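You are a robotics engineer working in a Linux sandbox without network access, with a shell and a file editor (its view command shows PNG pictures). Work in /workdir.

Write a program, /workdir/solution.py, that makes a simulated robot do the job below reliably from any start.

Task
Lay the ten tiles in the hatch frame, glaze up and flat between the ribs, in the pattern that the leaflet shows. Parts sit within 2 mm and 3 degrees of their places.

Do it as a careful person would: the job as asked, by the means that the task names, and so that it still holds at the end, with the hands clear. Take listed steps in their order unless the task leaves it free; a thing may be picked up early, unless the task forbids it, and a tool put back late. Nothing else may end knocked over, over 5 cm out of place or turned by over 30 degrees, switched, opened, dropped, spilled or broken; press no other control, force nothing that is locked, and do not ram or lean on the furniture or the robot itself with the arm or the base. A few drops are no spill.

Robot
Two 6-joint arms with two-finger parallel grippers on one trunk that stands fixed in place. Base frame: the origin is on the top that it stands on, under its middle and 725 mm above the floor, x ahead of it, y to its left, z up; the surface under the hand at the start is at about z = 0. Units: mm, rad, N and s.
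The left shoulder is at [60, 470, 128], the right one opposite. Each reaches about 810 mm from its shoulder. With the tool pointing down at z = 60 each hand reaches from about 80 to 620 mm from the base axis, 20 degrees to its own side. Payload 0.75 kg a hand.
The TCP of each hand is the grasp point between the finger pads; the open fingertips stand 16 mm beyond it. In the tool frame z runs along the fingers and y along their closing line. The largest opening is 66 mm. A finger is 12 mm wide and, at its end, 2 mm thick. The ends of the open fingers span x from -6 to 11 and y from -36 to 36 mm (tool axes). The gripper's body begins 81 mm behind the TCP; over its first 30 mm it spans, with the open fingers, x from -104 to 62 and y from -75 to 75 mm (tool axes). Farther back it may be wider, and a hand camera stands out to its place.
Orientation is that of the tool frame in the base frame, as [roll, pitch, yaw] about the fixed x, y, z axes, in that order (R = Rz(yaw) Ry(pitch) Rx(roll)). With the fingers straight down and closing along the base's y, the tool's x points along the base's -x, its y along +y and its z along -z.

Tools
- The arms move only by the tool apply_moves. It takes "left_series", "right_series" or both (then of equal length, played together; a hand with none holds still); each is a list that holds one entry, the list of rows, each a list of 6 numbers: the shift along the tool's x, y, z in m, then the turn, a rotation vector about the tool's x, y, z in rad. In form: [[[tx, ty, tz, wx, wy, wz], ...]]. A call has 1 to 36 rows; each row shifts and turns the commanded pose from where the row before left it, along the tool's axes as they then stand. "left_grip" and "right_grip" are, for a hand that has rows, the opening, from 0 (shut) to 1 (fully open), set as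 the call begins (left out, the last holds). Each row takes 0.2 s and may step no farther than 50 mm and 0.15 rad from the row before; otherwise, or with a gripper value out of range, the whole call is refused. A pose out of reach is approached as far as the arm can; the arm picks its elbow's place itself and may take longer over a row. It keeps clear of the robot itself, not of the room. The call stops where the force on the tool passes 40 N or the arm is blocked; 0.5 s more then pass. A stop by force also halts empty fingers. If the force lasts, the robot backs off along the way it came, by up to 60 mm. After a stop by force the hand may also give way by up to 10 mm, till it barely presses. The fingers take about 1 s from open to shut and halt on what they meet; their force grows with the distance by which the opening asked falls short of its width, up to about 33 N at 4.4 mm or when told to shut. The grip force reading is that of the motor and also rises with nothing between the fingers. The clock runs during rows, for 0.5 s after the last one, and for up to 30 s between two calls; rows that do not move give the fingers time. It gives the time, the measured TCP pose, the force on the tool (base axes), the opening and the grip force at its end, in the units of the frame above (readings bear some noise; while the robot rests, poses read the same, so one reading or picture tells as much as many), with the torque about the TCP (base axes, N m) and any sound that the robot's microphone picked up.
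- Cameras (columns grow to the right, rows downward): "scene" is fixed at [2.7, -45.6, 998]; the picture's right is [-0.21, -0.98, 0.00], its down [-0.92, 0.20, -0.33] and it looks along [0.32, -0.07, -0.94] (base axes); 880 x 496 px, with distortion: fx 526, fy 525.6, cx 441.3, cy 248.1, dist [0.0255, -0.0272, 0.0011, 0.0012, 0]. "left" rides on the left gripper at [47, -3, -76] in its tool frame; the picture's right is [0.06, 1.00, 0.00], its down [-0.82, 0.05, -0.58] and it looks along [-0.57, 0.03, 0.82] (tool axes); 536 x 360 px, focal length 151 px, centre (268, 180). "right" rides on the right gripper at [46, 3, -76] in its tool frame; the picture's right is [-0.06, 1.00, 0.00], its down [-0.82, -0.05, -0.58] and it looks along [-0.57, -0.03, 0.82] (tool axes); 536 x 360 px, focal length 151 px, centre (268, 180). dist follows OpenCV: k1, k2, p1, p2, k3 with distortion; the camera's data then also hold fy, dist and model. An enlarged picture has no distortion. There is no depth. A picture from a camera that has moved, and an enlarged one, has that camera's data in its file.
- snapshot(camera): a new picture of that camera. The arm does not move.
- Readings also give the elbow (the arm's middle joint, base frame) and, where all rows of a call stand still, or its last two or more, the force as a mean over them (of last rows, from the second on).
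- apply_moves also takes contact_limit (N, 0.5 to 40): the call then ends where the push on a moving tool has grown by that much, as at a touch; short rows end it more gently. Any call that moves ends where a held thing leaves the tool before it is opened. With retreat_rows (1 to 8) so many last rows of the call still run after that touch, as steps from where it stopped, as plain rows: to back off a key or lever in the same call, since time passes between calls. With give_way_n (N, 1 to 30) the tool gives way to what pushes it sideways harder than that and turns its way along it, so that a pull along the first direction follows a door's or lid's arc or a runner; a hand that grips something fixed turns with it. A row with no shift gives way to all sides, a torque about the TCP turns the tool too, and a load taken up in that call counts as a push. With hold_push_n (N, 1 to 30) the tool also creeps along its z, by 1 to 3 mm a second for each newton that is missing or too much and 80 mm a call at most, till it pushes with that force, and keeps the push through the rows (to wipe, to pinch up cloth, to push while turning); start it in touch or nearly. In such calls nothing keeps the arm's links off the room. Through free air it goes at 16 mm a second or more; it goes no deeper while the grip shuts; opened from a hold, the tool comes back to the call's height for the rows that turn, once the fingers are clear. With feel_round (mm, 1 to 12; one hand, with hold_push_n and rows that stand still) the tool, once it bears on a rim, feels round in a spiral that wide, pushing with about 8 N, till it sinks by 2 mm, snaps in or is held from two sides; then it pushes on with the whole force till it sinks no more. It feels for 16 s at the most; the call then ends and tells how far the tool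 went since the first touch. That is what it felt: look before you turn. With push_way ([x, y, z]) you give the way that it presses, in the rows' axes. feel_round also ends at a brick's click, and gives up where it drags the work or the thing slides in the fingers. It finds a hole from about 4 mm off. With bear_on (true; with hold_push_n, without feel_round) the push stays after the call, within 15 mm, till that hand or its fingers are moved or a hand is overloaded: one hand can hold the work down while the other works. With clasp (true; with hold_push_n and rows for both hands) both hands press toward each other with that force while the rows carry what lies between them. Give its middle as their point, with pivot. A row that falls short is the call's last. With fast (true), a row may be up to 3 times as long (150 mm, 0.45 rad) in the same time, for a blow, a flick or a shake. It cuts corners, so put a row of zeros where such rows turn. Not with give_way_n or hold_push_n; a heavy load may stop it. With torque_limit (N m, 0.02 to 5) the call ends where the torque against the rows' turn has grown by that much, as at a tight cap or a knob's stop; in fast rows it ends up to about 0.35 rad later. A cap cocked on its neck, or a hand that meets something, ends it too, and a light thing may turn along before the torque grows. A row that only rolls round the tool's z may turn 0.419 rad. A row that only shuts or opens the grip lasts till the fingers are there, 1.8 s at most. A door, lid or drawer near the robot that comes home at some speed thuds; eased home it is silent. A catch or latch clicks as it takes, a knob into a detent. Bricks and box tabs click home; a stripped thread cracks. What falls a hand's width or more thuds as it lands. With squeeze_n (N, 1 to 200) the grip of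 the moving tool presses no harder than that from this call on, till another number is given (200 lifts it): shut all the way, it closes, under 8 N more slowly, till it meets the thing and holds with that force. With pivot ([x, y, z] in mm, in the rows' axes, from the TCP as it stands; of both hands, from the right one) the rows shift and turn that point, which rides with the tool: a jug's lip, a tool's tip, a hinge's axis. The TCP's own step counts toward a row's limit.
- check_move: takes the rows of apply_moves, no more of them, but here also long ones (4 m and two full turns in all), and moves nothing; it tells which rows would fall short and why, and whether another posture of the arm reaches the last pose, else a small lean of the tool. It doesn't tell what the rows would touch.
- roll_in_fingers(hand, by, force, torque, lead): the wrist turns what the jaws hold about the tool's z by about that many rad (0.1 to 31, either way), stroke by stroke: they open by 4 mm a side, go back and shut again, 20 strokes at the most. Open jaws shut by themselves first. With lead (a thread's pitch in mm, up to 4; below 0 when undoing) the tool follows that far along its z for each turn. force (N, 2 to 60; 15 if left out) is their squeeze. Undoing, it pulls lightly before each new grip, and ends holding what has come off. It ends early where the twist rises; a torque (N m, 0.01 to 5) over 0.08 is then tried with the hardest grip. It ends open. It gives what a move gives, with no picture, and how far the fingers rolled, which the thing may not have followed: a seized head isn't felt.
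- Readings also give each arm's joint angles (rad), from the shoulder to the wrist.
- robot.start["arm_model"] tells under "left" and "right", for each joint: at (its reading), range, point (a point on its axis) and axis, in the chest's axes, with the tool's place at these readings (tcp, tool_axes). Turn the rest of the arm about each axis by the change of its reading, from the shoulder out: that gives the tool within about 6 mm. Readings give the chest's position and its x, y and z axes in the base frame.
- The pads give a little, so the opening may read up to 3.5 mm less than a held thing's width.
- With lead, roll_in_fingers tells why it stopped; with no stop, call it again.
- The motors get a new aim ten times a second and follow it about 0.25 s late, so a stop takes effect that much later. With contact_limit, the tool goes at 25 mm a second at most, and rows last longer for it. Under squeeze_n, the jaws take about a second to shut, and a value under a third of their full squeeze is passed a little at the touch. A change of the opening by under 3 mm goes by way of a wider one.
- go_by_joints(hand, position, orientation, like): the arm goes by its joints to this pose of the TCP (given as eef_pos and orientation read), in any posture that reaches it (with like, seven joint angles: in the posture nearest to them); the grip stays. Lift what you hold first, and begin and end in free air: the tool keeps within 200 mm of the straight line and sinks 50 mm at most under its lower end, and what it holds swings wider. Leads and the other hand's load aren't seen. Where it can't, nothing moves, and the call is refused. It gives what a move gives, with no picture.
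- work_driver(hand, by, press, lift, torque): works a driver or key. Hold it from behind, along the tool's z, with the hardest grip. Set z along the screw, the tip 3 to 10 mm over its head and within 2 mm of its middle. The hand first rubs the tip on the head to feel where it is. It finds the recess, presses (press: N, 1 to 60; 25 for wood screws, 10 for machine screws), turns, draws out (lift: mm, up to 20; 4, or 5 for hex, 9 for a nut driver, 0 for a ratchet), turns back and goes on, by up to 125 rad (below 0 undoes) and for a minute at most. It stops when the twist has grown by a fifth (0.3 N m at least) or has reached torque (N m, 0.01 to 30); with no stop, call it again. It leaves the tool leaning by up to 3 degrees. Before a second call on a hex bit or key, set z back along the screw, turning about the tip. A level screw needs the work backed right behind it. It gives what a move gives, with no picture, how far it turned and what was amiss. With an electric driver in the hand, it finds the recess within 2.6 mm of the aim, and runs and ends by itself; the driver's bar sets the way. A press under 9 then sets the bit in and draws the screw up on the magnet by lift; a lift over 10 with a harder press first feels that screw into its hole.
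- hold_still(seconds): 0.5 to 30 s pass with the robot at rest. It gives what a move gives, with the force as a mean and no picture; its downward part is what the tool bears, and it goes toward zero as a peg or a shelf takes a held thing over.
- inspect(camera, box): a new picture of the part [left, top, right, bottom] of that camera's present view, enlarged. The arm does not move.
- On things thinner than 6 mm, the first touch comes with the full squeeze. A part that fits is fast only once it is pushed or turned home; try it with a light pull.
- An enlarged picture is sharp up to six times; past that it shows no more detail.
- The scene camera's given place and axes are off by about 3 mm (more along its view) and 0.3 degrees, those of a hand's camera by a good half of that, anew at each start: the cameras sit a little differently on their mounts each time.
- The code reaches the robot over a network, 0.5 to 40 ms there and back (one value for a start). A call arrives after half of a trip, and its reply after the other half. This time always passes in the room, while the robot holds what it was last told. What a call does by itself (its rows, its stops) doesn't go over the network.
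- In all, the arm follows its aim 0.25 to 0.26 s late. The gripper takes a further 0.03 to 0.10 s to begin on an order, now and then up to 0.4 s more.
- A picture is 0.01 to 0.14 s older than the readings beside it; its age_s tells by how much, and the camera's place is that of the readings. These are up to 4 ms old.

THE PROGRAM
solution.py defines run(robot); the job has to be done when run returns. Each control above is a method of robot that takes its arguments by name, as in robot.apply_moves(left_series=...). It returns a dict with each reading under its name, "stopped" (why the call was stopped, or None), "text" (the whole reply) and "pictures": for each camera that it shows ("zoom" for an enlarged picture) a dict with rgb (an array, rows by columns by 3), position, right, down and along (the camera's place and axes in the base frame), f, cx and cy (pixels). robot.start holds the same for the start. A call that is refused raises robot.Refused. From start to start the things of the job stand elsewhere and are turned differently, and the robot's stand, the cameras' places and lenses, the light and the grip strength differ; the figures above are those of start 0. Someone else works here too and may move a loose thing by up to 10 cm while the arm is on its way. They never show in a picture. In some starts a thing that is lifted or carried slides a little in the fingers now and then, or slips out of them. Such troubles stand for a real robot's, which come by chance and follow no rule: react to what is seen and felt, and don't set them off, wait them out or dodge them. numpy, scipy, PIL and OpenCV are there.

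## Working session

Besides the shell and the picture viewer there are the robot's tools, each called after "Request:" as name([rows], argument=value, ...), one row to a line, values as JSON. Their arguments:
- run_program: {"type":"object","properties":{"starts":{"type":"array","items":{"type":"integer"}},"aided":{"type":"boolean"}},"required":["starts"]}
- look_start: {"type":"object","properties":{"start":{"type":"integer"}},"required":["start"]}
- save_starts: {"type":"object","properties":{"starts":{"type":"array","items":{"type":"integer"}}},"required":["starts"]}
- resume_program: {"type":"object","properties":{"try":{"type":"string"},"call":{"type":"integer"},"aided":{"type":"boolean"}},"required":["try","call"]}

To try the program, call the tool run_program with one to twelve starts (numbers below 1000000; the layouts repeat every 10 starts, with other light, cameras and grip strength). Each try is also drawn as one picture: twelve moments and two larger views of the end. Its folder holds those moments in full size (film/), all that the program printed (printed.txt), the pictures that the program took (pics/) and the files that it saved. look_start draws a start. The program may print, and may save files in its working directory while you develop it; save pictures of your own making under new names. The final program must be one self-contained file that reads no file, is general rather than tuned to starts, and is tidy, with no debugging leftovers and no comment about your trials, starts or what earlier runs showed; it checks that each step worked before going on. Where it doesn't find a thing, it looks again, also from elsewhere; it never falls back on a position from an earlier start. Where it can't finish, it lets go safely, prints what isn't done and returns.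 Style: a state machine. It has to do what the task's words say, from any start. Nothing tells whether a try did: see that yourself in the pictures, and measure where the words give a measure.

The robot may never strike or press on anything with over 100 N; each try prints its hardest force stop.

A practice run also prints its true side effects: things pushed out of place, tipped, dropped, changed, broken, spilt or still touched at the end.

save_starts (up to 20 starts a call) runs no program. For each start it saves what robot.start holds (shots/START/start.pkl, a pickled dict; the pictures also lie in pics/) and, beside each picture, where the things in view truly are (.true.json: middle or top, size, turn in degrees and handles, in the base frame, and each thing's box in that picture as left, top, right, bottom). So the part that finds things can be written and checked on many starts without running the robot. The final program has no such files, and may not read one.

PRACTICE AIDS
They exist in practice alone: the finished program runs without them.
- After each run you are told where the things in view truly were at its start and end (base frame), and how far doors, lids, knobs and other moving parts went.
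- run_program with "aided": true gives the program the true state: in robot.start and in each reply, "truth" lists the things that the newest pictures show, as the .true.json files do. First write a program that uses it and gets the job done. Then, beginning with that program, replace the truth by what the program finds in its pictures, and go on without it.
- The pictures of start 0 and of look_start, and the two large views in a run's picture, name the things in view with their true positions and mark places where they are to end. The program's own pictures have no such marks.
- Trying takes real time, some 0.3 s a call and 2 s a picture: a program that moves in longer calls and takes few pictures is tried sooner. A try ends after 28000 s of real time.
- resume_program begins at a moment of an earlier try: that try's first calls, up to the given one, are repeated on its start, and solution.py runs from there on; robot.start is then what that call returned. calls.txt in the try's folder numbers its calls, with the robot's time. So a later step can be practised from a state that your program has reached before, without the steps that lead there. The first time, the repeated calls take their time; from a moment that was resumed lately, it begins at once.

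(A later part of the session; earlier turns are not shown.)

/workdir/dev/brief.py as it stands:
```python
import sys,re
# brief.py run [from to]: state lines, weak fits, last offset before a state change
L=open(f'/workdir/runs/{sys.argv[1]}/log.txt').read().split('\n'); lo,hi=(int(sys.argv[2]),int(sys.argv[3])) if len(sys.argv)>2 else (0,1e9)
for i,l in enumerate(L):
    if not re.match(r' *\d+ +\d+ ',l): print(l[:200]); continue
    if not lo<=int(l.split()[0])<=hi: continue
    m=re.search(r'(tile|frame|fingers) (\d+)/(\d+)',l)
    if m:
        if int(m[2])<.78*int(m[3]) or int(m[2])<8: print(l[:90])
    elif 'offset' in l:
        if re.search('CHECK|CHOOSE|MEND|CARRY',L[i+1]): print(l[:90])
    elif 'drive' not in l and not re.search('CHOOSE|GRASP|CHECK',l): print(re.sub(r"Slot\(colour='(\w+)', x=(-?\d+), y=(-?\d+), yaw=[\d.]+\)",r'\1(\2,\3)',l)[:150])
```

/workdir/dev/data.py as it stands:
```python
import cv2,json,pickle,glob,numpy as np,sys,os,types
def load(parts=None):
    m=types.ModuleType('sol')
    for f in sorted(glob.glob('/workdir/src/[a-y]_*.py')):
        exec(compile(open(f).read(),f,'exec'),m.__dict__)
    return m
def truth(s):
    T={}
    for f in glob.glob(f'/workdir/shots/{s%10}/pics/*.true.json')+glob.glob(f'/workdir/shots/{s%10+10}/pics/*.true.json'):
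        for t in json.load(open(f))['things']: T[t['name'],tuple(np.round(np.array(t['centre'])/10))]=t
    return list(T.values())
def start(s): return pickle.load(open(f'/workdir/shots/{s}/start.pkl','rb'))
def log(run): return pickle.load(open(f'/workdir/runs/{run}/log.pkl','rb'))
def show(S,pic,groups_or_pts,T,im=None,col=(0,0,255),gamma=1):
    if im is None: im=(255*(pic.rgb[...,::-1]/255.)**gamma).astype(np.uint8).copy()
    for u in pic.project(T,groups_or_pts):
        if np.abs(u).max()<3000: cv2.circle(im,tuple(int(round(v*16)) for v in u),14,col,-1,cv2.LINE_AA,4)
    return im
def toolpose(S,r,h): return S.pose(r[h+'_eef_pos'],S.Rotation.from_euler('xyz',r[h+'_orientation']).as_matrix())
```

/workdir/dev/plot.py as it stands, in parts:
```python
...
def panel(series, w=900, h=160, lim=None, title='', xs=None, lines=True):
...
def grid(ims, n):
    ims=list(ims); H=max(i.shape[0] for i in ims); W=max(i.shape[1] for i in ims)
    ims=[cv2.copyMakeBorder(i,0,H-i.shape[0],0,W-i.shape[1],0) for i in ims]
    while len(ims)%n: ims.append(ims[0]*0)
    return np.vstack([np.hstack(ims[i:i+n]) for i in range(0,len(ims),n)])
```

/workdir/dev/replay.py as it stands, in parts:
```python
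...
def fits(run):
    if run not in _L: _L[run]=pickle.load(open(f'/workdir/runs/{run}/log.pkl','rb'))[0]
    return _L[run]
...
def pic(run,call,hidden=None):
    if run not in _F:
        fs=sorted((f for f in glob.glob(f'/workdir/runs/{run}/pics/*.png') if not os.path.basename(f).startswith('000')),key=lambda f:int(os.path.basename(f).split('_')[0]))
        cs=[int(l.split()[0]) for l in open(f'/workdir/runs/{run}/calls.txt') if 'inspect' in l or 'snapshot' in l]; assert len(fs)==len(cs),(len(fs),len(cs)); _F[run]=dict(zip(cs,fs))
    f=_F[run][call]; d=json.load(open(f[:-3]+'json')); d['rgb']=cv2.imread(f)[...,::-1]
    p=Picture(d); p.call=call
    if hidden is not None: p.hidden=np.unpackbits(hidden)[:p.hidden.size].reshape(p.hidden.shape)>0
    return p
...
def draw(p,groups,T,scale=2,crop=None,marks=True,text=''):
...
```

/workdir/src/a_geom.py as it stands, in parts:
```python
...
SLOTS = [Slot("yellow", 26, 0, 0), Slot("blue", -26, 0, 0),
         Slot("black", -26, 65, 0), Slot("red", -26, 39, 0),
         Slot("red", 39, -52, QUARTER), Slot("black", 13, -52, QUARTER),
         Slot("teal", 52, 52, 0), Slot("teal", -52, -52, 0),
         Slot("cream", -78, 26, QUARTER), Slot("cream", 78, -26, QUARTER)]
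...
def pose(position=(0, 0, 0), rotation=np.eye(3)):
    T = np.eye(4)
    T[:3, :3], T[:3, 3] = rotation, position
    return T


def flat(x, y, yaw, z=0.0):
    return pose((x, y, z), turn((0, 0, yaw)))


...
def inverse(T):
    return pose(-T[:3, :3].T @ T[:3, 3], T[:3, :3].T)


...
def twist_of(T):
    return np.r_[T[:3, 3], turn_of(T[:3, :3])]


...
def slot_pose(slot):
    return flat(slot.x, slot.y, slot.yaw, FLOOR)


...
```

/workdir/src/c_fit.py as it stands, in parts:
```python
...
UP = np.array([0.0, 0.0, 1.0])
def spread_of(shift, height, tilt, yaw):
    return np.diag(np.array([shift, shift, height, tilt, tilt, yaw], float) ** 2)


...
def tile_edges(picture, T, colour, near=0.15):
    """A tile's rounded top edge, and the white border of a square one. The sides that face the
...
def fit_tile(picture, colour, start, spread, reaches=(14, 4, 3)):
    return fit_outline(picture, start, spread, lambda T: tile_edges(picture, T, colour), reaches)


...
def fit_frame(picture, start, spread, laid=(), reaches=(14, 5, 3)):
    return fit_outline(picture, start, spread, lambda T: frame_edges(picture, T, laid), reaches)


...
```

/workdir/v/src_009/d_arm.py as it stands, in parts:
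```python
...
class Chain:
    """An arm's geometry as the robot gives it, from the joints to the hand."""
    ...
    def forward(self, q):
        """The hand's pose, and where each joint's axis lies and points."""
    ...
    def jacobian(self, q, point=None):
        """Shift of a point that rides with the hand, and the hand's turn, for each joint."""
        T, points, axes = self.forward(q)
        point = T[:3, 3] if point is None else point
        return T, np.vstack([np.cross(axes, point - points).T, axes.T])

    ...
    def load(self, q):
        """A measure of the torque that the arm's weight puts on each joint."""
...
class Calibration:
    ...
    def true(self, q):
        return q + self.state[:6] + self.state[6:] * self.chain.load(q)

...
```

```bash
cd /workdir/dev; cat > t.py <<'E'
from replay import *
ims=[]
for run,h in(('009_start2','right'),('009_start7','right')):
    D=pickle.load(open(f'/workdir/runs/{run}/log.pkl','rb'))[1]; E=[d for d in D if d[2]==h][:200]
    q0,q,r,tr=(np.array([d[k] for d in E]) for k in(3,4,5,6))
    ch=np.degrees(q-q0); y=np.degrees(r-q-tr); mv=np.degrees(r-q0); s=np.sign(ch); col=[]
    for j in range(6):
        m=(np.abs(ch[:,j])>.02)&(mv[:,j]*s[:,j]>.03); big=np.abs(ch[:,j])>3
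        col.append(panel([np.where(m&(s[:,j]>0)&~big,y[:,j],np.nan),np.where(m&(s[:,j]<0)&~big,y[:,j],np.nan),np.where(big&(s[:,j]>0),y[:,j],np.nan),np.where(big&(s[:,j]<0),y[:,j],np.nan)],800,170,(-1.5,1.5),f'{run} j{j+1} blue + red - green big+ orange big-',lines=False))
    ims.append(np.vstack(col))
cv2.imwrite('../v/a.png',np.hstack(ims))
E
python3 t.py; cat exp_ctl.py | head -70
```

```text
import pickle
np.set_printoptions(precision=2, suppress=True, linewidth=200)
LOG=[]
_drive=Arm.drive
def drive(self,q,*a,**k):
    q0=self.q.copy(); tr=self.trim.copy(); _drive(self,q,*a,**k); LOG.append((TAG[0],q0,q,self.q.copy(),tr,self.chain.forward(q)[0],self.chain.forward(self.q)[0]))
Arm.drive=drive; TAG=['']
def run(robot):
    rng=np.random.default_rng(int(robot.start['left_eef_pos'][0]*10))
    try:
        L=Arm(robot,'left'); a=Arm(robot,'right'); print(L.find_fingers(),a.find_fingers())
        L.travel(flat(300,520,np.pi,220))
        r=robot.check_move(right_series=[[[0,0,0.01,0,0,0]]]); print({k:v for k,v in r.items() if k!='pictures'})
        r=robot.check_move(right_series=[[[-0.6,0,0.01,0,0,0]]]); print({k:v for k,v in r.items() if k!='pictures'})
        for k in range(14):
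            rad=[160,300,400,500,560,590,450][k%7]; az=rng.uniform(.7,1.1) if rad>350 else rng.uniform(0,.8)
            T=flat(60+rad*np.cos(az),-470+rad*np.sin(az),az+np.pi+rng.uniform(-1,1)*(1 if rad<200 else 2.8),50)
            try:
                TAG[0]='travel'; a.go(a.within_reach(raised(T,35))); e0=a.error(raised(T,35))
                TAG[0]='down'; a.go(T,60); e1=a.error(T)
                TAG[0]='settle'; n=len(LOG); ok=a.settle(T,.3,.7); n1=len(LOG)-n; e2=a.error(T)
                T=raised(T,-9); TAG[0]='down2'; a.go(T,30); e3=a.error(T)
                TAG[0]='settle'; n=len(LOG); ok2=a.settle(T,.3,.7); n2=len(LOG)-n; e4=a.error(T)
                a.note(robot.hold_still(seconds=3)); e5=a.error(T)
                print(rad,'travel',e0[:3],'down',e1[:3],ok,n1,'down2',e3[:3],ok2,n2,e4[:3],'creep',(e5-e4)[:3],'trim',np.degrees(a.trim))
                TAG[0]='up'; a.rise(85)
            except Halted as e: print(rad,'HALT',e)
    finally: pickle.dump(LOG,open('log.pkl','wb'))
```

View /workdir/v/a.png

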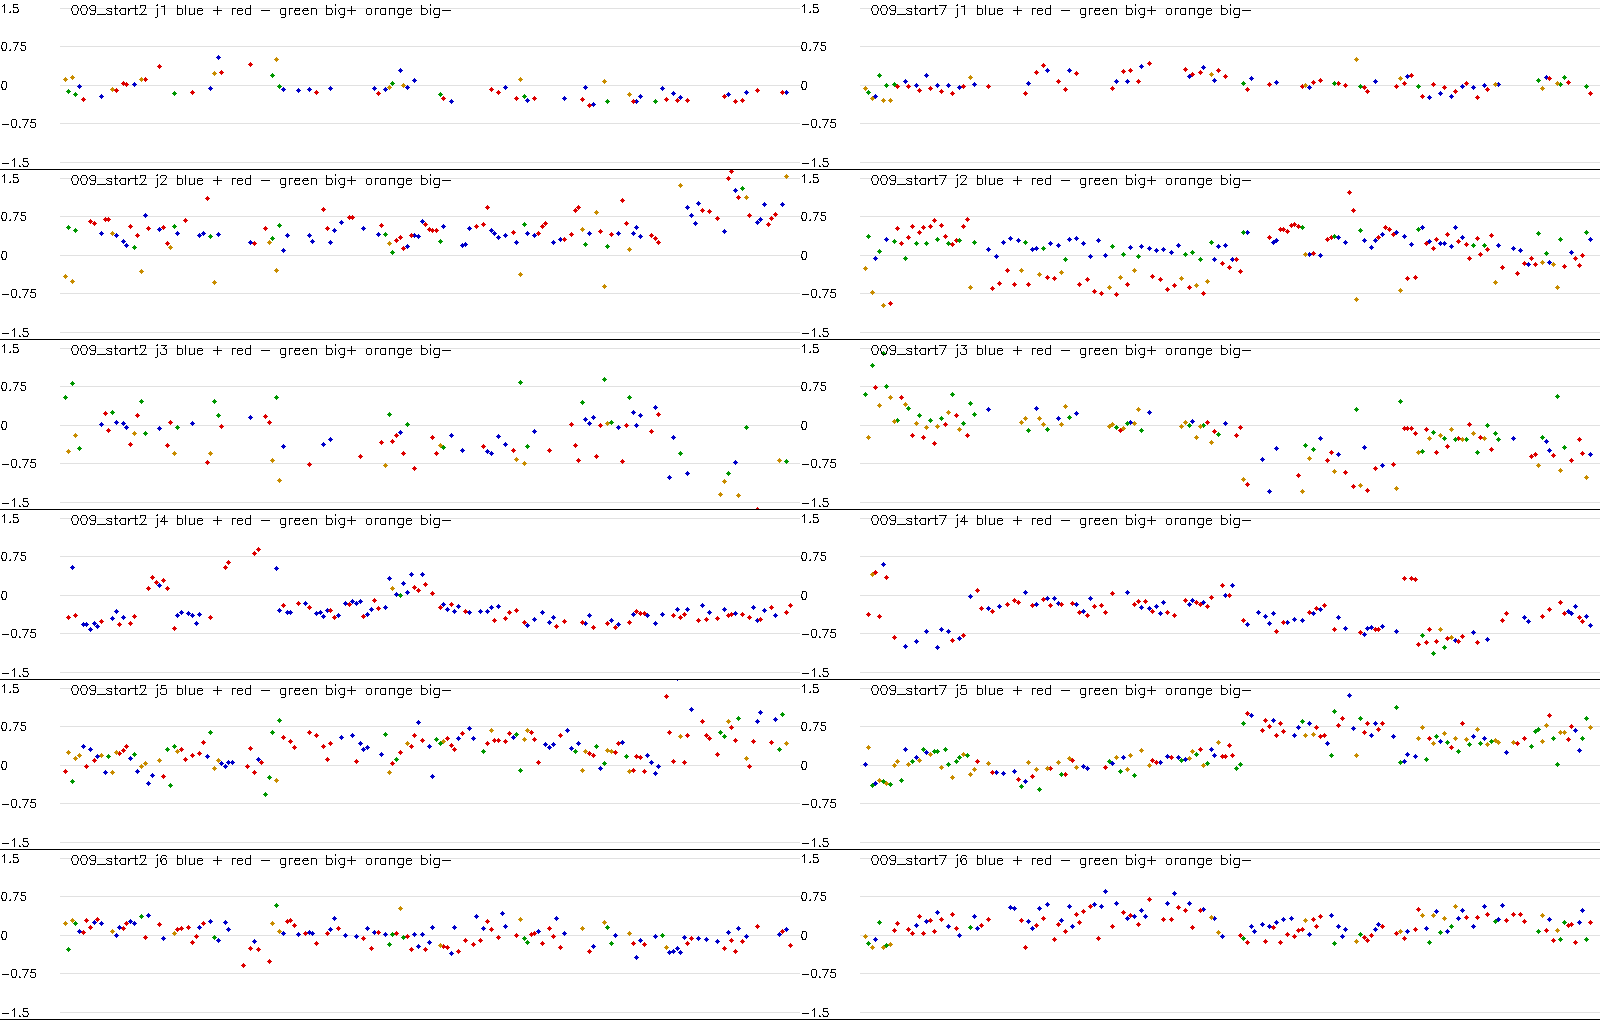

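```bash
cd /workdir/dev; cat > t_drive.py <<'E'
from replay import *
from scipy.optimize import minimize
np.set_printoptions(precision=2)
BAND=np.radians([0.17, 1.1, 0.58, 0.14, 0.14, 0.14]); SEQ=[]
for run in ['009_start2','009_start7']:
    D=pickle.load(open(f'/workdir/runs/{run}/log.pkl','rb'))[1]; st=start(int(run.split('start')[1])%10)
    stops=[int(l.split()[0]) for l in open(f'/workdir/runs/{run}/log.txt') if 'STOPPED' in l]
    for h in('left','right'):
        C=Chain(st,h); rows=[]; prev=0; last=None
        for call,state,name,q0,q,r,tr in D:
            if name!=h: continue
            reset=any(last is not None and last<s<call and not tr.any() for s in stops); last=call
            L=C.load(q); ch=q-q0; lead=BAND*np.clip(ch/np.radians(.02),-1,1)
            cmd=q+tr-np.radians([0,1.05,-.7,0,0,0])*L+lead
            T,J=C.jacobian(q,np.array([300,0,100.])); _,P,A=C.forward(q)
            rows.append(dict(y=np.degrees(r-cmd),ch=np.degrees(ch),mv=np.degrees(r-q0),L=L,Ji=np.degrees(np.linalg.inv(J)),R=T[:3,:3],A=A,miss=np.degrees(r-q),reset=reset,state=state,J=C.jacobian(q)[1],q=q))
        SEQ.append(rows)
def feats(e):
    s=np.sign(e['ch']); L=e['L']; big=np.tanh(np.abs(e['ch'])/6)
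    w=np.array([[np.cross(UP,e['R'][:,k])@e['A'][j]*(j in(3,4)) for k in range(3)] for j in range(6)])
    return np.hstack([e['Ji'],w,np.diag(L),-np.diag(s),-np.diag(s*np.abs(L)),np.diag(s*big),np.eye(6)])
x0=np.r_[np.zeros(6),0,0,0, 0,1.3,-.9,0,0,0, .17,.6,.58,.14,.14,.14, 0,.6,0,0,0,0, 0,0,.25,0,0,0, np.zeros(6)]
def test(p,show=False):
    sd=np.r_[np.full(3,p[0]),np.full(3,p[1]),p[2],p[2],p[2]*3, 0,.4,.8,0,0,0, .05,.2,.2,.05,.05,.05, 0,.3,.3,0,0,0, .05,.1,.15,.05,.1,.05, np.full(6,p[3])]
    noise=np.array([.1,.18,.25,.1,.14,.14]); RES=[]; XS=[]
    for rows in SEQ:
        x=x0.copy(); P=np.diag(sd**2)
        for e in rows:
            if e['reset']: P[:6,:6]+=np.diag(sd[:6]**2)*4
            k=np.exp(-np.abs(e['ch']).max()/p[4]-p[5]); F=np.r_[np.ones(len(x)-6),np.full(6,k)]
            x=F*x; P=P*F*F[:,None]; P[-6:,-6:]+=np.eye(6)*p[3]**2*(1-k*k)
            H=feats(e); r=e['y']-H@x; s=np.sign(e['ch']); ask=np.abs(e['ch'])>.02
            moved=ask&(e['mv']*s>.03); use=moved|(ask&(r*s<0))
            RES.append((np.where(use,r,np.nan),np.where(use,e['miss'],np.nan),np.abs(e['ch']).max(),e['J'][:3]@np.radians(np.where(use,r,e['miss'])),e['J'][:3]@np.radians(e['miss'])))
            if use.any():
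                H=H[use]; r=r[use]; S=H@P@H.T+np.diag(noise[use]**2); S+=np.diag(np.maximum(0,r**2/6-np.diag(S)))
                K=P@H.T@np.linalg.inv(S); x=x+K@r; P=P-K@H@P
        XS.append(x)
    r,m,big,c,cm=(np.array([a[k] for a in RES]) for k in range(5))
    if show:
        for nm,sel in(('small',big<1.5),('mid',(big>=1.5)&(big<15)),('long',big>=15)):
            print(nm,sel.sum(),'new',np.nanpercentile(np.abs(r[sel]),68,0),'old',np.nanpercentile(np.abs(m[sel]),68,0),'mm new',np.percentile(np.abs(c[sel]),[68,95],0).ravel(),'old',np.percentile(np.abs(cm[sel]),[68,95],0).ravel())
        for x in XS: print(x[:3],np.degrees(x[3:6]),x[6:9],x[10:12],'band',x[15:21],x[22:24],'big',x[27:33])
    return np.nanmean(np.abs(r))
p=[3,.006,.2,.15,20,.03]; print(test(p,True))
for i,vs in enumerate([(0.01,1.5,6),(1e-5,.003,.012),(1e-3,.1,.5),(.07,.25),(8,60),(.01,.1)]):
    print(i,[(v,round(test(p[:i]+[v]+p[i+1:]),4)) for v in vs])
E
python3 t_drive.py
```

```text
small 534 new [0.11 0.15 0.27 0.12 0.18 0.18] old [0.11 0.33 0.25 0.16 0.18 0.19] mm new [0.54 0.62 1.03 1.27 1.48 2.87] old [0.72 0.88 2.1  1.61 1.99 3.55]
mid 369 new [0.13 0.19 0.29 0.12 0.22 0.18] old [0.14 0.33 0.27 0.18 0.23 0.21] mm new [0.89 1.04 1.21 1.93 2.15 3.1 ] old [1.26 1.41 2.07 2.63 2.89 5.45]
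long 161 new [0.15 0.26 0.41 0.15 0.28 0.2 ] old [0.27 0.73 0.74 0.62 0.36 0.34] mm new [1.28 1.37 1.41 2.48 3.3  3.24] old [2.11 2.53 3.64 4.34 7.4  6.83]
[ 0.48 -1.81  3.57] [-0.58 -0.3   0.02] [-0.08  0.03  0.09] [1.49 0.63] band [0.14 0.61 0.54 0.14 0.13 0.12] [ 0.57 -0.03] big [ 0.02  0.11  0.24 -0.04 -0.01 -0.01]
[3.95 1.48 2.83] [ 0.25 -0.62 -0.07] [-0.1   0.04  0.08] [1.42 0.88] band [0.14 0.65 0.53 0.13 0.15 0.13] [ 0.64 -0.1 ] big [ 0.01  0.04  0.15 -0.03  0.02 -0.02]
[-0.07  0.83 19.73] [-2.08 -0.66  0.17] [ 0.   -0.01 -0.21] [1.45 1.21] band [0.19 0.54 0.54 0.11 0.16 0.14] [0.69 0.03] big [ 0.    0.06  0.09 -0.03 -0.04 -0.03]
[ 1.95  2.13 12.51] [ 1.21 -0.44 -0.16] [-0.02 -0.04 -0.17] [1.45 1.15] band [0.16 0.52 0.57 0.13 0.17 0.11] [ 0.73 -0.16] big [-0.01  0.09  0.07 -0.05  0.02 -0.06]
0.1612739117157485
0 [(0.01, np.float64(0.2508)), (1.5, np.float64(0.1631)), (6, np.float64(0.1611))]
1 [(1e-05, np.float64(0.2339)), (0.003, np.float64(0.1631)), (0.012, np.float64(0.1605))]
2 [(0.001, np.float64(0.1608)), (0.1, np.float64(0.1609)), (0.5, np.float64(0.1619))]
3 [(0.07, np.float64(0.1669)), (0.25, np.float64(0.1615))]
4 [(8, np.float64(0.1632)), (60, np.float64(0.1591))]
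5 [(0.01, np.float64(0.161)), (0.1, np.float64(0.1621))]
```

View /workdir/v/a.png

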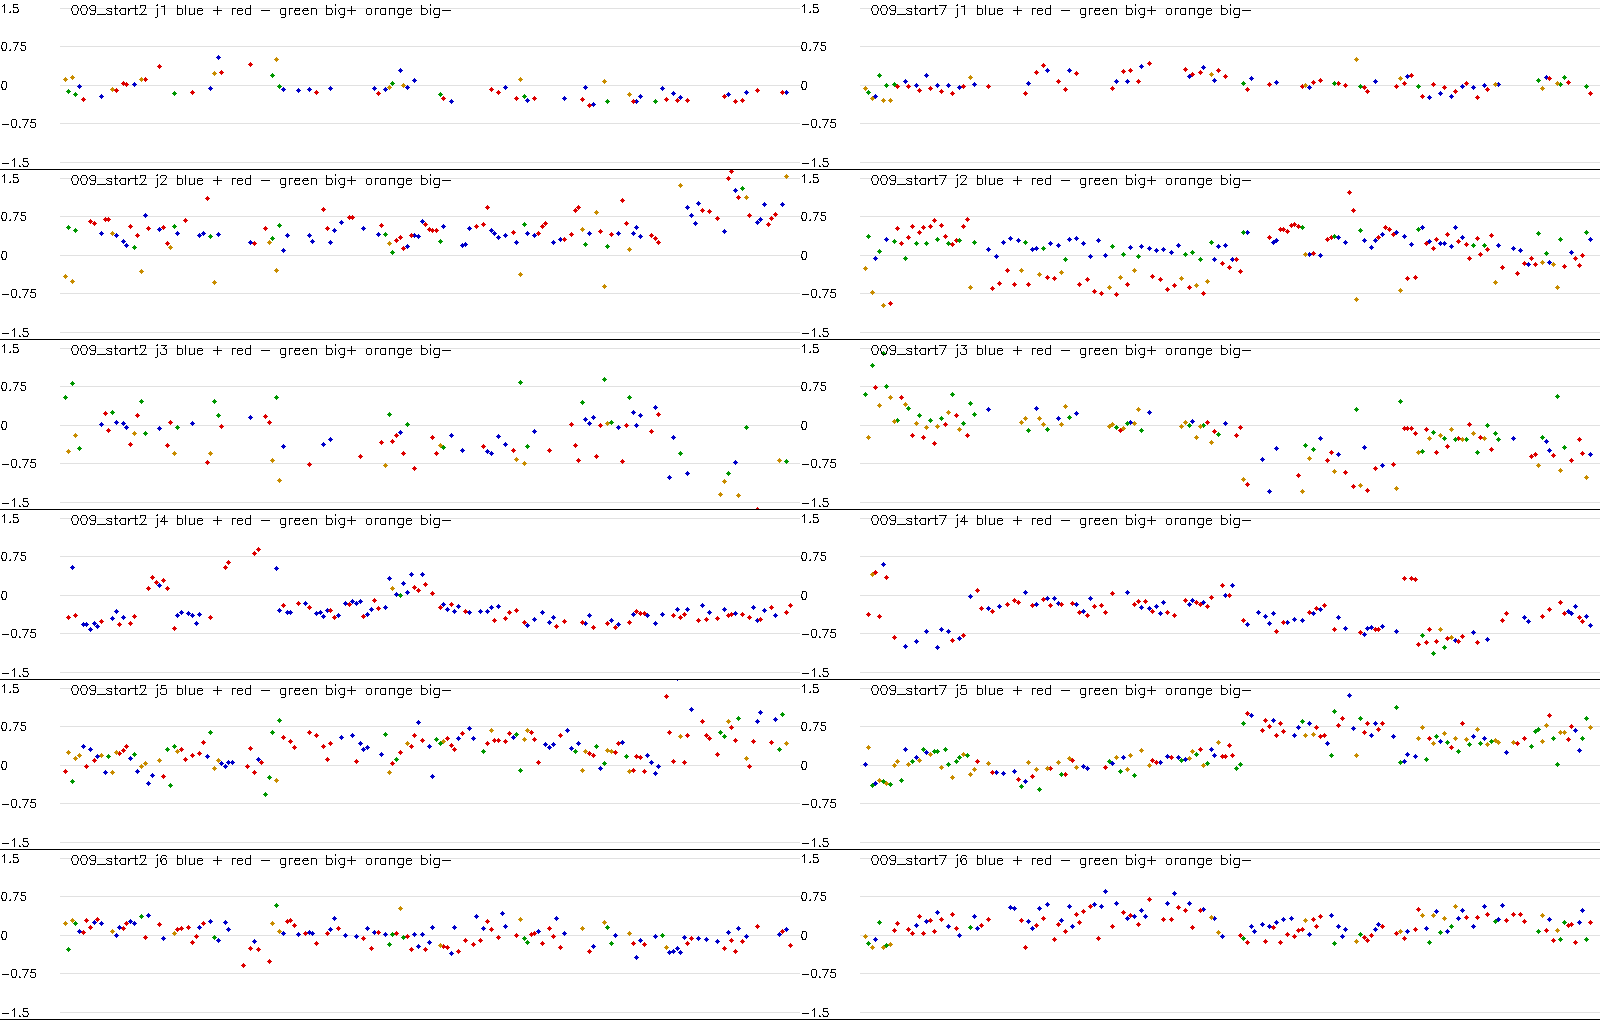

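```bash
cd /workdir/dev; cat > t.py <<'E'
from replay import *
ims=[]
for run in ['009_start2','009_start7']:
  for e in fits(run):
    if e['name']!='fit_frame' or e['state']!='check': continue
    call=e['call']; st,spread,laid=e['args'][:3]; p=pic(run,call,e['hidden']); slot=SLOTS[e['slot']]
    laid=[(c,min((slot_pose(s)@flat(0,0,k*np.pi/2) for s in SLOTS if s.colour==c for k in range(4)),key=lambda G:np.abs(G-T).sum())) for c,T in laid]
    f=fit_frame(p,e['fit'][0],spread_of(3,3,.015,.015),laid)
    t=[t for t in fits(run) if t['call']==call and t['name']=='fit_tile']
    if not t: continue
    p=pic(run,call,t[0]['hidden']); G=slot_pose(slot)
    a=fit_tile(p,slot.colour,f.pose@G,spread_of(1.5,1.5,.08,.03)); b=fit_tile(p,slot.colour,f.pose@G,spread_of(.4,.15,.003,.008))
    print(run[-7:],call,slot[:3],'frame %.0f/%.0f'%(f.agree,f.seen),'free %.0f/%.0f'%(a.agree,a.seen),twist_of(inverse(f.pose@G)@a.pose)*DEG,'sd',np.sqrt(np.diag(a.spread))*DEG,'seated %.0f'%b.agree,(twist_of(inverse(f.pose@G)@b.pose)*DEG)[[0,1,5]])
    ims.append(draw(p,tile_edges(p,a.pose,slot.colour),a.pose,2,(380,400),True,f'{run[-7:]} {call}'))
cv2.imwrite('../v/b.png',grid(ims,4))
E
python3 t.py
```

```text
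_start2 67 ('yellow', 26, 0) frame 258/262 free 132/132 [-0.5 -0.2 -0.  -0.7 -0.1  0. ] sd [0.1 0.1 0.2 1.3 1.  0.2] seated 132 [-0.5 -0.1  0. ]
_start2 104 ('blue', -26, 0) frame 225/228 free 127/127 [-0.1  0.6 -0.4  0.2  0.6  0.4] sd [0.1 0.2 0.2 1.3 1.  0.2] seated 127 [-0.   0.6  0.3]
_start2 177 ('black', -26, 65) frame 96/111 free 53/53 [ 0.9  0.8  1.7 -5.4  6.2  1.8] sd [0.3 0.5 0.5 2.8 2.7 0.5] seated 42 [0.4 1.5 0.5]
_start2 245 ('red', -26, 39) frame 152/170 free 50/50 [ 0.2 -1.4 -1.5 -5.9 -0.9  0.3] sd [0.3 0.5 0.5 2.9 2.8 0.4] seated 34 [ 0.1 -0.3  0.2]
_start2 334 ('red', 39, -52) frame 175/183 free 52/52 [ 0.  -0.6 -1.  -2.4  0.7 -0.1] sd [0.3 0.5 0.6 3.3 2.  0.4] seated 47 [ 0.2 -0.3 -0. ]
_start2 471 ('teal', 52, 52) frame 63/70 free 101/101 [ 1.9  0.2 -0.5  2.5 -1.6 -0.5] sd [0.4 0.2 0.4 1.6 0.5 0.1] seated 76 [ 0.2  0.2 -0.8]
_start2 554 ('teal', -52, -52) frame 57/74 free 99/99 [ 0.9  0.4 -1.3  0.7  0.5 -0.1] sd [0.3 0.2 0.3 1.5 0.6 0.1] seated 98 [ 0.2  0.3 -0.1]
_start2 613 ('cream', -78, 26) frame 54/69 free 97/97 [ 0.3 -0.2 -0.7 -0.6  0.1  0.5] sd [0.3 0.1 0.3 1.4 0.6 0.1] seated 98 [-0.  -0.2  0.4]
_start7 242 ('black', -26, 65) frame 154/185 free 33/34 [ 0.2  1.   0.1 -4.4  0.5 -0.2] sd [0.3 0.4 0.6 2.9 2.9 0.8] seated 50 [ 0.1 -1.  -0.1]
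_start7 292 ('red', -26, 39) frame 157/175 free 34/34 [ 0.1  0.2 -1.1 -2.7  0.2  0.5] sd [0.3 0.4 0.6 2.8 3.  0.7] seated 49 [0.1 0.5 0.1]
```

```bash
cd /workdir/dev; python3 brief.py 009_start2 335 410 | cut -c1-130 | head -30; python3 brief.py 009_start2 612 640| cut -c1-130; grep -E "inspect|snap" ../runs/009_start2/calls.txt | awk '$1>=612 && $1<=625 || $1>=335 && $1<=350' | cut -c1-100; python3 -c "
import json;print(json.load(open('/workdir/shots/2/pics/000_scene.true.json'))['things'][:3])"
```

```text
 335   412 APPROACH black(13,-52) right [268.  74.   0.] r=583 direct=True width 49 grip [ 0.  0.  5.  0.  0. 90.]
 339   422     tile 21/28 moved [ 0.2 -0.2 -2.2  0.   0.1  3.9]
 339   422     tile 21/28 moved [  0.8  -3.  -14.3  -0.8  -0.3   4. ]
 339   422     tile 13/28 moved [-3.5  0.9 -2.1 -1.9  1.4  3.5]
 340   422 APPROACH black(13,-52) right [273.1  80.9  -0.9] r=591 direct=True width 49 grip [ 0.  0.  5.  0.  0. 90.]
 342   424     tile 19/28 moved [ 0.4  0.3 -1.   0.   0.1  3.8]
 342   424     tile 19/28 moved [ 1.  -0.9 -6.1 -0.6 -0.4  3.9]
 342   424     tile 19/28 moved [  1.6  -2.3 -12.9  -0.8   0.3   3.7]
 342   424     tile 13/28 moved [-3.   1.1 -2.2 -1.8  1.9  3.3]
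 343   424 APPROACH black(13,-52) right [273.2  80.9  -0.5] r=591 direct=True width 49 grip [ 0.  0.  5.  0.  0. 90.]
 345   425     tile 20/28 moved [ 0.7  0.5 -0.6  0.   0.   3.9]
 345   425     tile 20/28 moved [ 1.2 -0.6 -5.8 -0.3 -0.4  4. ]
 345   425     tile 20/28 moved [  1.9  -2.  -12.6  -0.4   0.3   3.8]
 345   425     tile 13/28 moved [-2.7  1.3 -2.1 -1.3  2.4  3.1]
 346   425 APPROACH black(13,-52) right [272.9  81.2  -1. ] r=591 direct=True width 49 grip [ 0.  0.  5.  0.  0. 90.]
 348   427     tile 20/28 moved [ 0.6  0.6  0.5 -0.  -0.1  0.3]
 348   427     tile 20/28 moved [ 1.1 -0.6 -4.6  0.1 -1.   0.6]
 348   427     tile 20/28 moved [  1.7  -2.2 -11.5   0.1  -0.6   0.4]
 348   427     tile 13/28 moved [-2.4  1.4 -2.  -0.2  0.1  0.2]
 349   427 APPROACH black(13,-52) right [273.1  81.4   0.1] r=591 direct=True width 49 grip [ 0.  0.  5.  0.  0. 90.]
 366   443     tile 17/28 moved [ 0.2 -0.7 -0.3  0.1  0.  -0.2]
 367   444 APPROACH black(13,-52) right [273.2  80.8   0.3] r=591 direct=True width 49 grip [ 0.  0.  5.  0.  0. 90.]
 375   451     tile 19/28 moved [0.2 0.3 0.4 0.2 0.1 0. ]
 376   452 APPROACH black(13,-52) right [273.6  81.    0.1] r=591 direct=True width 49 grip [ 0.  0.  5.  0.  0. 90.]
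 391   466     tile 20/28 moved [ 0.2  0.2  0.1  0.1  0.  -0.2]
 392   468 APPROACH black(13,-52) right [273.7  80.7   0.4] r=591 direct=True width 49 grip [ 0.  0.  5.  0.  0. 90.]
 394   469     tile 21/28 moved [ 0.6  0.3  0.1 -0.  -0.1  0.7]
 396   471     tile 21/28 moved [-0.3 -0.6 -0.   0.2  0.2  0.2]
 406   480     tile 17/28 moved [ 0.5 -0.9 -1.3  0.   0.1 -0.3]
 407   482 APPROACH black(13,-52) right [273.7  80.8   0.1] r=591 direct=True width 49 grip [ 0.  0.  5.  0.  0. 90.]
 613   707    offset 0.41 -1.9 -0.1 [-0.3  0.  -1.   1.8 -0.1  0.2]
 614   707 APPROACH cream(78,-26) right [180.6  76.4   0. ] r=560 direct=True width 49 grip [0. 0. 5. 0. 0. 0.]
 617   710 SURVEY 
 619   716 MEASURE loose 2 frame [ 308.1  -97.8    0.    -0.    -0.  -100. ]
 619   716 APPROACH cream(78,-26) right [185.   76.5   0. ] r=561 direct=True width 49 grip [0. 0. 5. 0. 0. 0.]
 622   722 APPROACH cream(78,-26) right [188.   72.8  -0.5] r=558 direct=True width 49 grip [0. 0. 5. 0. 0. 0.]
 625   723 SURVEY 
 628   730 MEASURE loose 2 frame [ 308.1 -100.     0.    -0.    -0.  -100. ]
 628   730 APPROACH cream(78,-26) right [185.2  76.2   0. ] r=561 direct=True width 49 grip [0. 0. 5. 0. 0. 0.]
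 631   736 SURVEY 
 633   742 MEASURE loose 2 frame [ 307.9  -98.1    0.    -0.    -0.  -100. ]
 633   742 APPROACH cream(78,-26) right [185.   76.5   0. ] r=561 direct=True width 49 grip [0. 0. 5. 0. 0. 0.]
 636   748 SURVEY 
 639   754 MEASURE loose 2 frame [ 308.1  -97.6    0.    -0.    -0.  -100. ]
 639   754 APPROACH cream(78,-26) right [184.5  76.2   0. ] r=560 direct=True width 49 grip [0. 0. 5. 0. 0. 0.]

335 411.9 s snapshot
339 421.9 s inspect
340 422.1 s snapshot
342 423.6 s inspect
343 423.8 s snapshot
345 425.3 s inspect
346 425.5 s snapshot
348 427.0 s inspect
349 427.1 s snapshot
613 707.2 s inspect
614 707.4 s snapshot
616 710.2 s inspect
617 710.3 s snapshot
619 715.9 s snapshot
621 721.9 s inspect
622 721.9 s snapshot
624 723.4 s inspect
625 723.4 s snapshot
[{'name': 'hatch frame', 'centre': [315.0, -111.0, 7.0], 'size': [218.0, 183.0, 13.0], 'yaw': -101.0, 'tilt': 0, 'foot_top_z': [0.0, 13.0], 'box': [373, 210, 478, 288]}, {'name': 'long tile', 'centre': [261.0, -310.0, 5.0], 'size': [101.0, 49.0, 10.0], 'yaw': 7.0, 'tilt': 0, 'foot_top_z': [0.0, 10.0], 'box': [412, 294, 478, 335]}, {'name': 'long tile', 'centre': [447.0, 170.0, 5.0], 'size': [101.0, 49.0, 10.0], 'yaw': -105.0, 'tilt': 0, 'foot_top_z': [0.0, 10.0], 'box': [416, 163, 442, 186]}]
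```

```bash
cd /workdir/dev; cat > t.py <<'E'
from replay import *
ims=[pic('009_start2',c).rgb[...,::-1].astype(np.uint8) for c in(616,617,624,622)]
cv2.imwrite('../v/a.png',grid(ims,2))
E
python3 t.py
```

```text
(no output)
```

View /workdir/v/a.png

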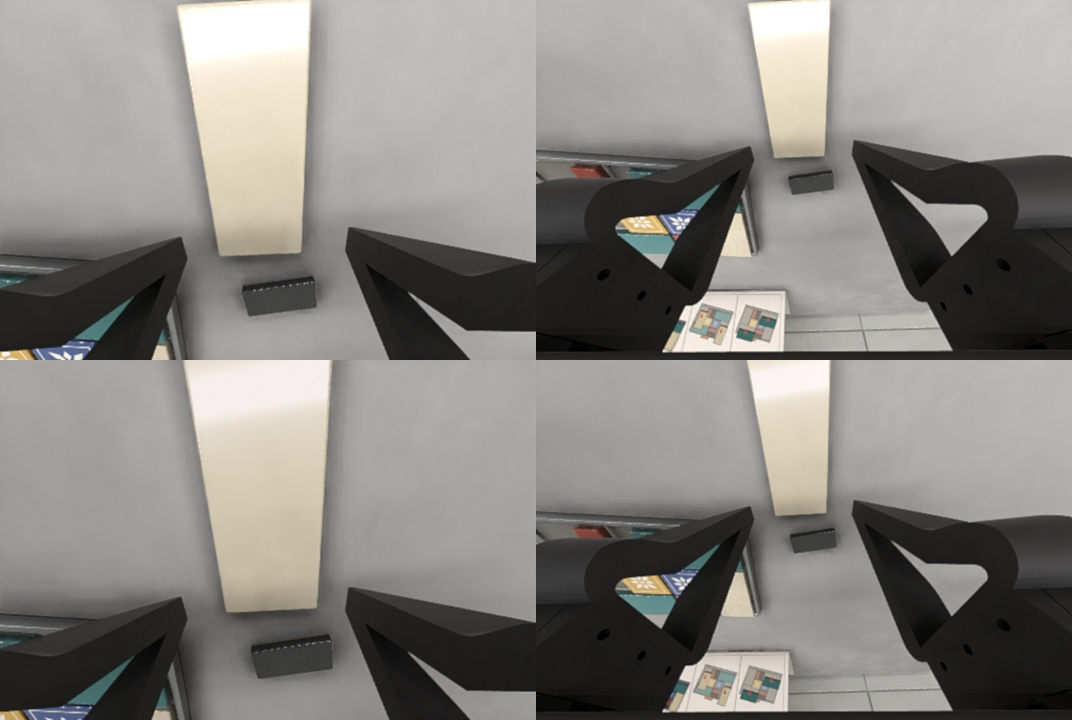

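```bash
cd /workdir/runs/009_start7; grep -n -B7 -A3 STOPPED log.txt | cut -c1-150 | cut -d- -f2- | head -70; tail -15 printed.txt | cut -c1-200; grep -c CARRY log.txt; grep -c SET_DOWN log.txt
```

```text
  15    43     tile 37/40 moved [ 0.6 -0.4  0.9 -0.4 -0.  -0.1]
  16    45       drive l [ -1.1   0.7 -12.9] miss [ 0.8 -1.  -0.5] at [281.9 215.4   5.3] gap 66.0
  17    45     tile 40/40 moved [ 0.2 -0.2  0.2 -0.4  0.1 -0.1]
  19    48       drive l [ 0.6  0.3 17.4] miss [ 1.8 -1.5  1.9] at [283.9 213.7  24.8] gap 47.9
  20    48     tile 28/29 moved [ 0.  -0.5 -0.1  1.2  0.7  0.4]
  20    48 SET_DOWN hand in tile [-0.1 -0.5  4.8 -1.2  0.1 89.6] gap 47.9
  21    50       drive l [ 0.7  0.3 24.8] miss [-0.2 -1.3  0.6] at [283.8 212.4  50.2] gap 47.9
30:  22    53   STOPPED stopped in row 13 (left hand): the held thing left the tool; the commanded pose is now the measured one
  22    53 RECOVER 
  24    58 SURVEY 
  25    59       drive r [ 3.7 -1.5  2.5] miss [ 0.7  1.  -3.5] at [ 300.7 -516.2  216.6] gap 66.0
-
 702   954       drive r [ 0.6 -0.3 26.8] miss [1.1 1.2 0.4] at [ 371.6 -236.4   48.3] gap 48.2
 703   958       drive r [-109.9  220.8    0.2] miss [ 3.2 -1.2 -1.5] at [258.1 -20.1  46.2] gap 48.2
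 704   958     tile 38/54 moved [-0.5  0.1 -1.6  0.7 -0.2  0.4]
 704   958     tile 38/53 moved [-0.5  0.3 -2.5  1.  -1.5  0.1]
 704   958 RECOVER 
 706   960     tile 38/54 moved [-0.5  0.1 -1.7  0.6 -0.3  0.4]
 706   960     tile 38/53 moved [-0.5  0.3 -2.5  1.  -1.5  0.1]
927: 707   964   STOPPED stopped in row 16 (right hand): the held thing left the tool; the commanded pose is now the measured one
 707   964 RECOVER 
 709   968 SURVEY 
 710   970       drive l [ 3.  -7.6 -0.3] miss [-1.7  7.3 -1.8] at [298.8 524.  218.4] gap 36.7
-
1024  1382       drive r [-156.5  233.5   -0.2] miss [ 1.6 -3.8  6.4] at [ 286.8 -152.    54.1] gap 48.2
1025  1382     tile 28/54 moved [-0.1  0.1  0.2 -0.2  0.2  0. ]
1025  1382     tile 28/54 moved [-0.1  0.1  0.2 -1.2  0.1  0.1]
1025  1382 RECOVER 
1027  1384     tile 29/54 moved [-0.1  0.1  0.2 -0.2  0.2  0.1]
1027  1384     tile 30/54 moved [-0.1  0.1  0.2 -1.1  0.1  0.1]
1028  1390       drive r [-124.2  -26.2   -6.3] miss [ 3.9 -1.6 -2. ] at [ 163.9 -181.6   45.1] gap 48.2
1300:1029  1392   STOPPED stopped in row 5 (right hand): the held thing left the tool; the commanded pose is now the measured one
1029  1392 RECOVER 
1031  1394       drive r [ 1.2  0.1 34.4] miss [ 0.2 -0.3  4.6] at [ 163.3 -183.9   49.6] gap 0.0
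1032  1397 SURVEY 
set_down was interrupted: stopped in row 13 (left hand): the held thing left the tool; the commanded pose is now the measured one
recover was interrupted: stopped in row 16 (right hand): the held thing left the tool; the commanded pose is now the measured one
recover was interrupted: stopped in row 5 (right hand): the held thing left the tool; the commanded pose is now the measured one
Not done: no tile is seated for yellow at (26, 0), blue at (-26, 0), red at (39, -52), black at (13, -52), teal at (52, 52), teal at (-52, -52), cream at (-78, 26), cream at (78, -26)
19
8
```

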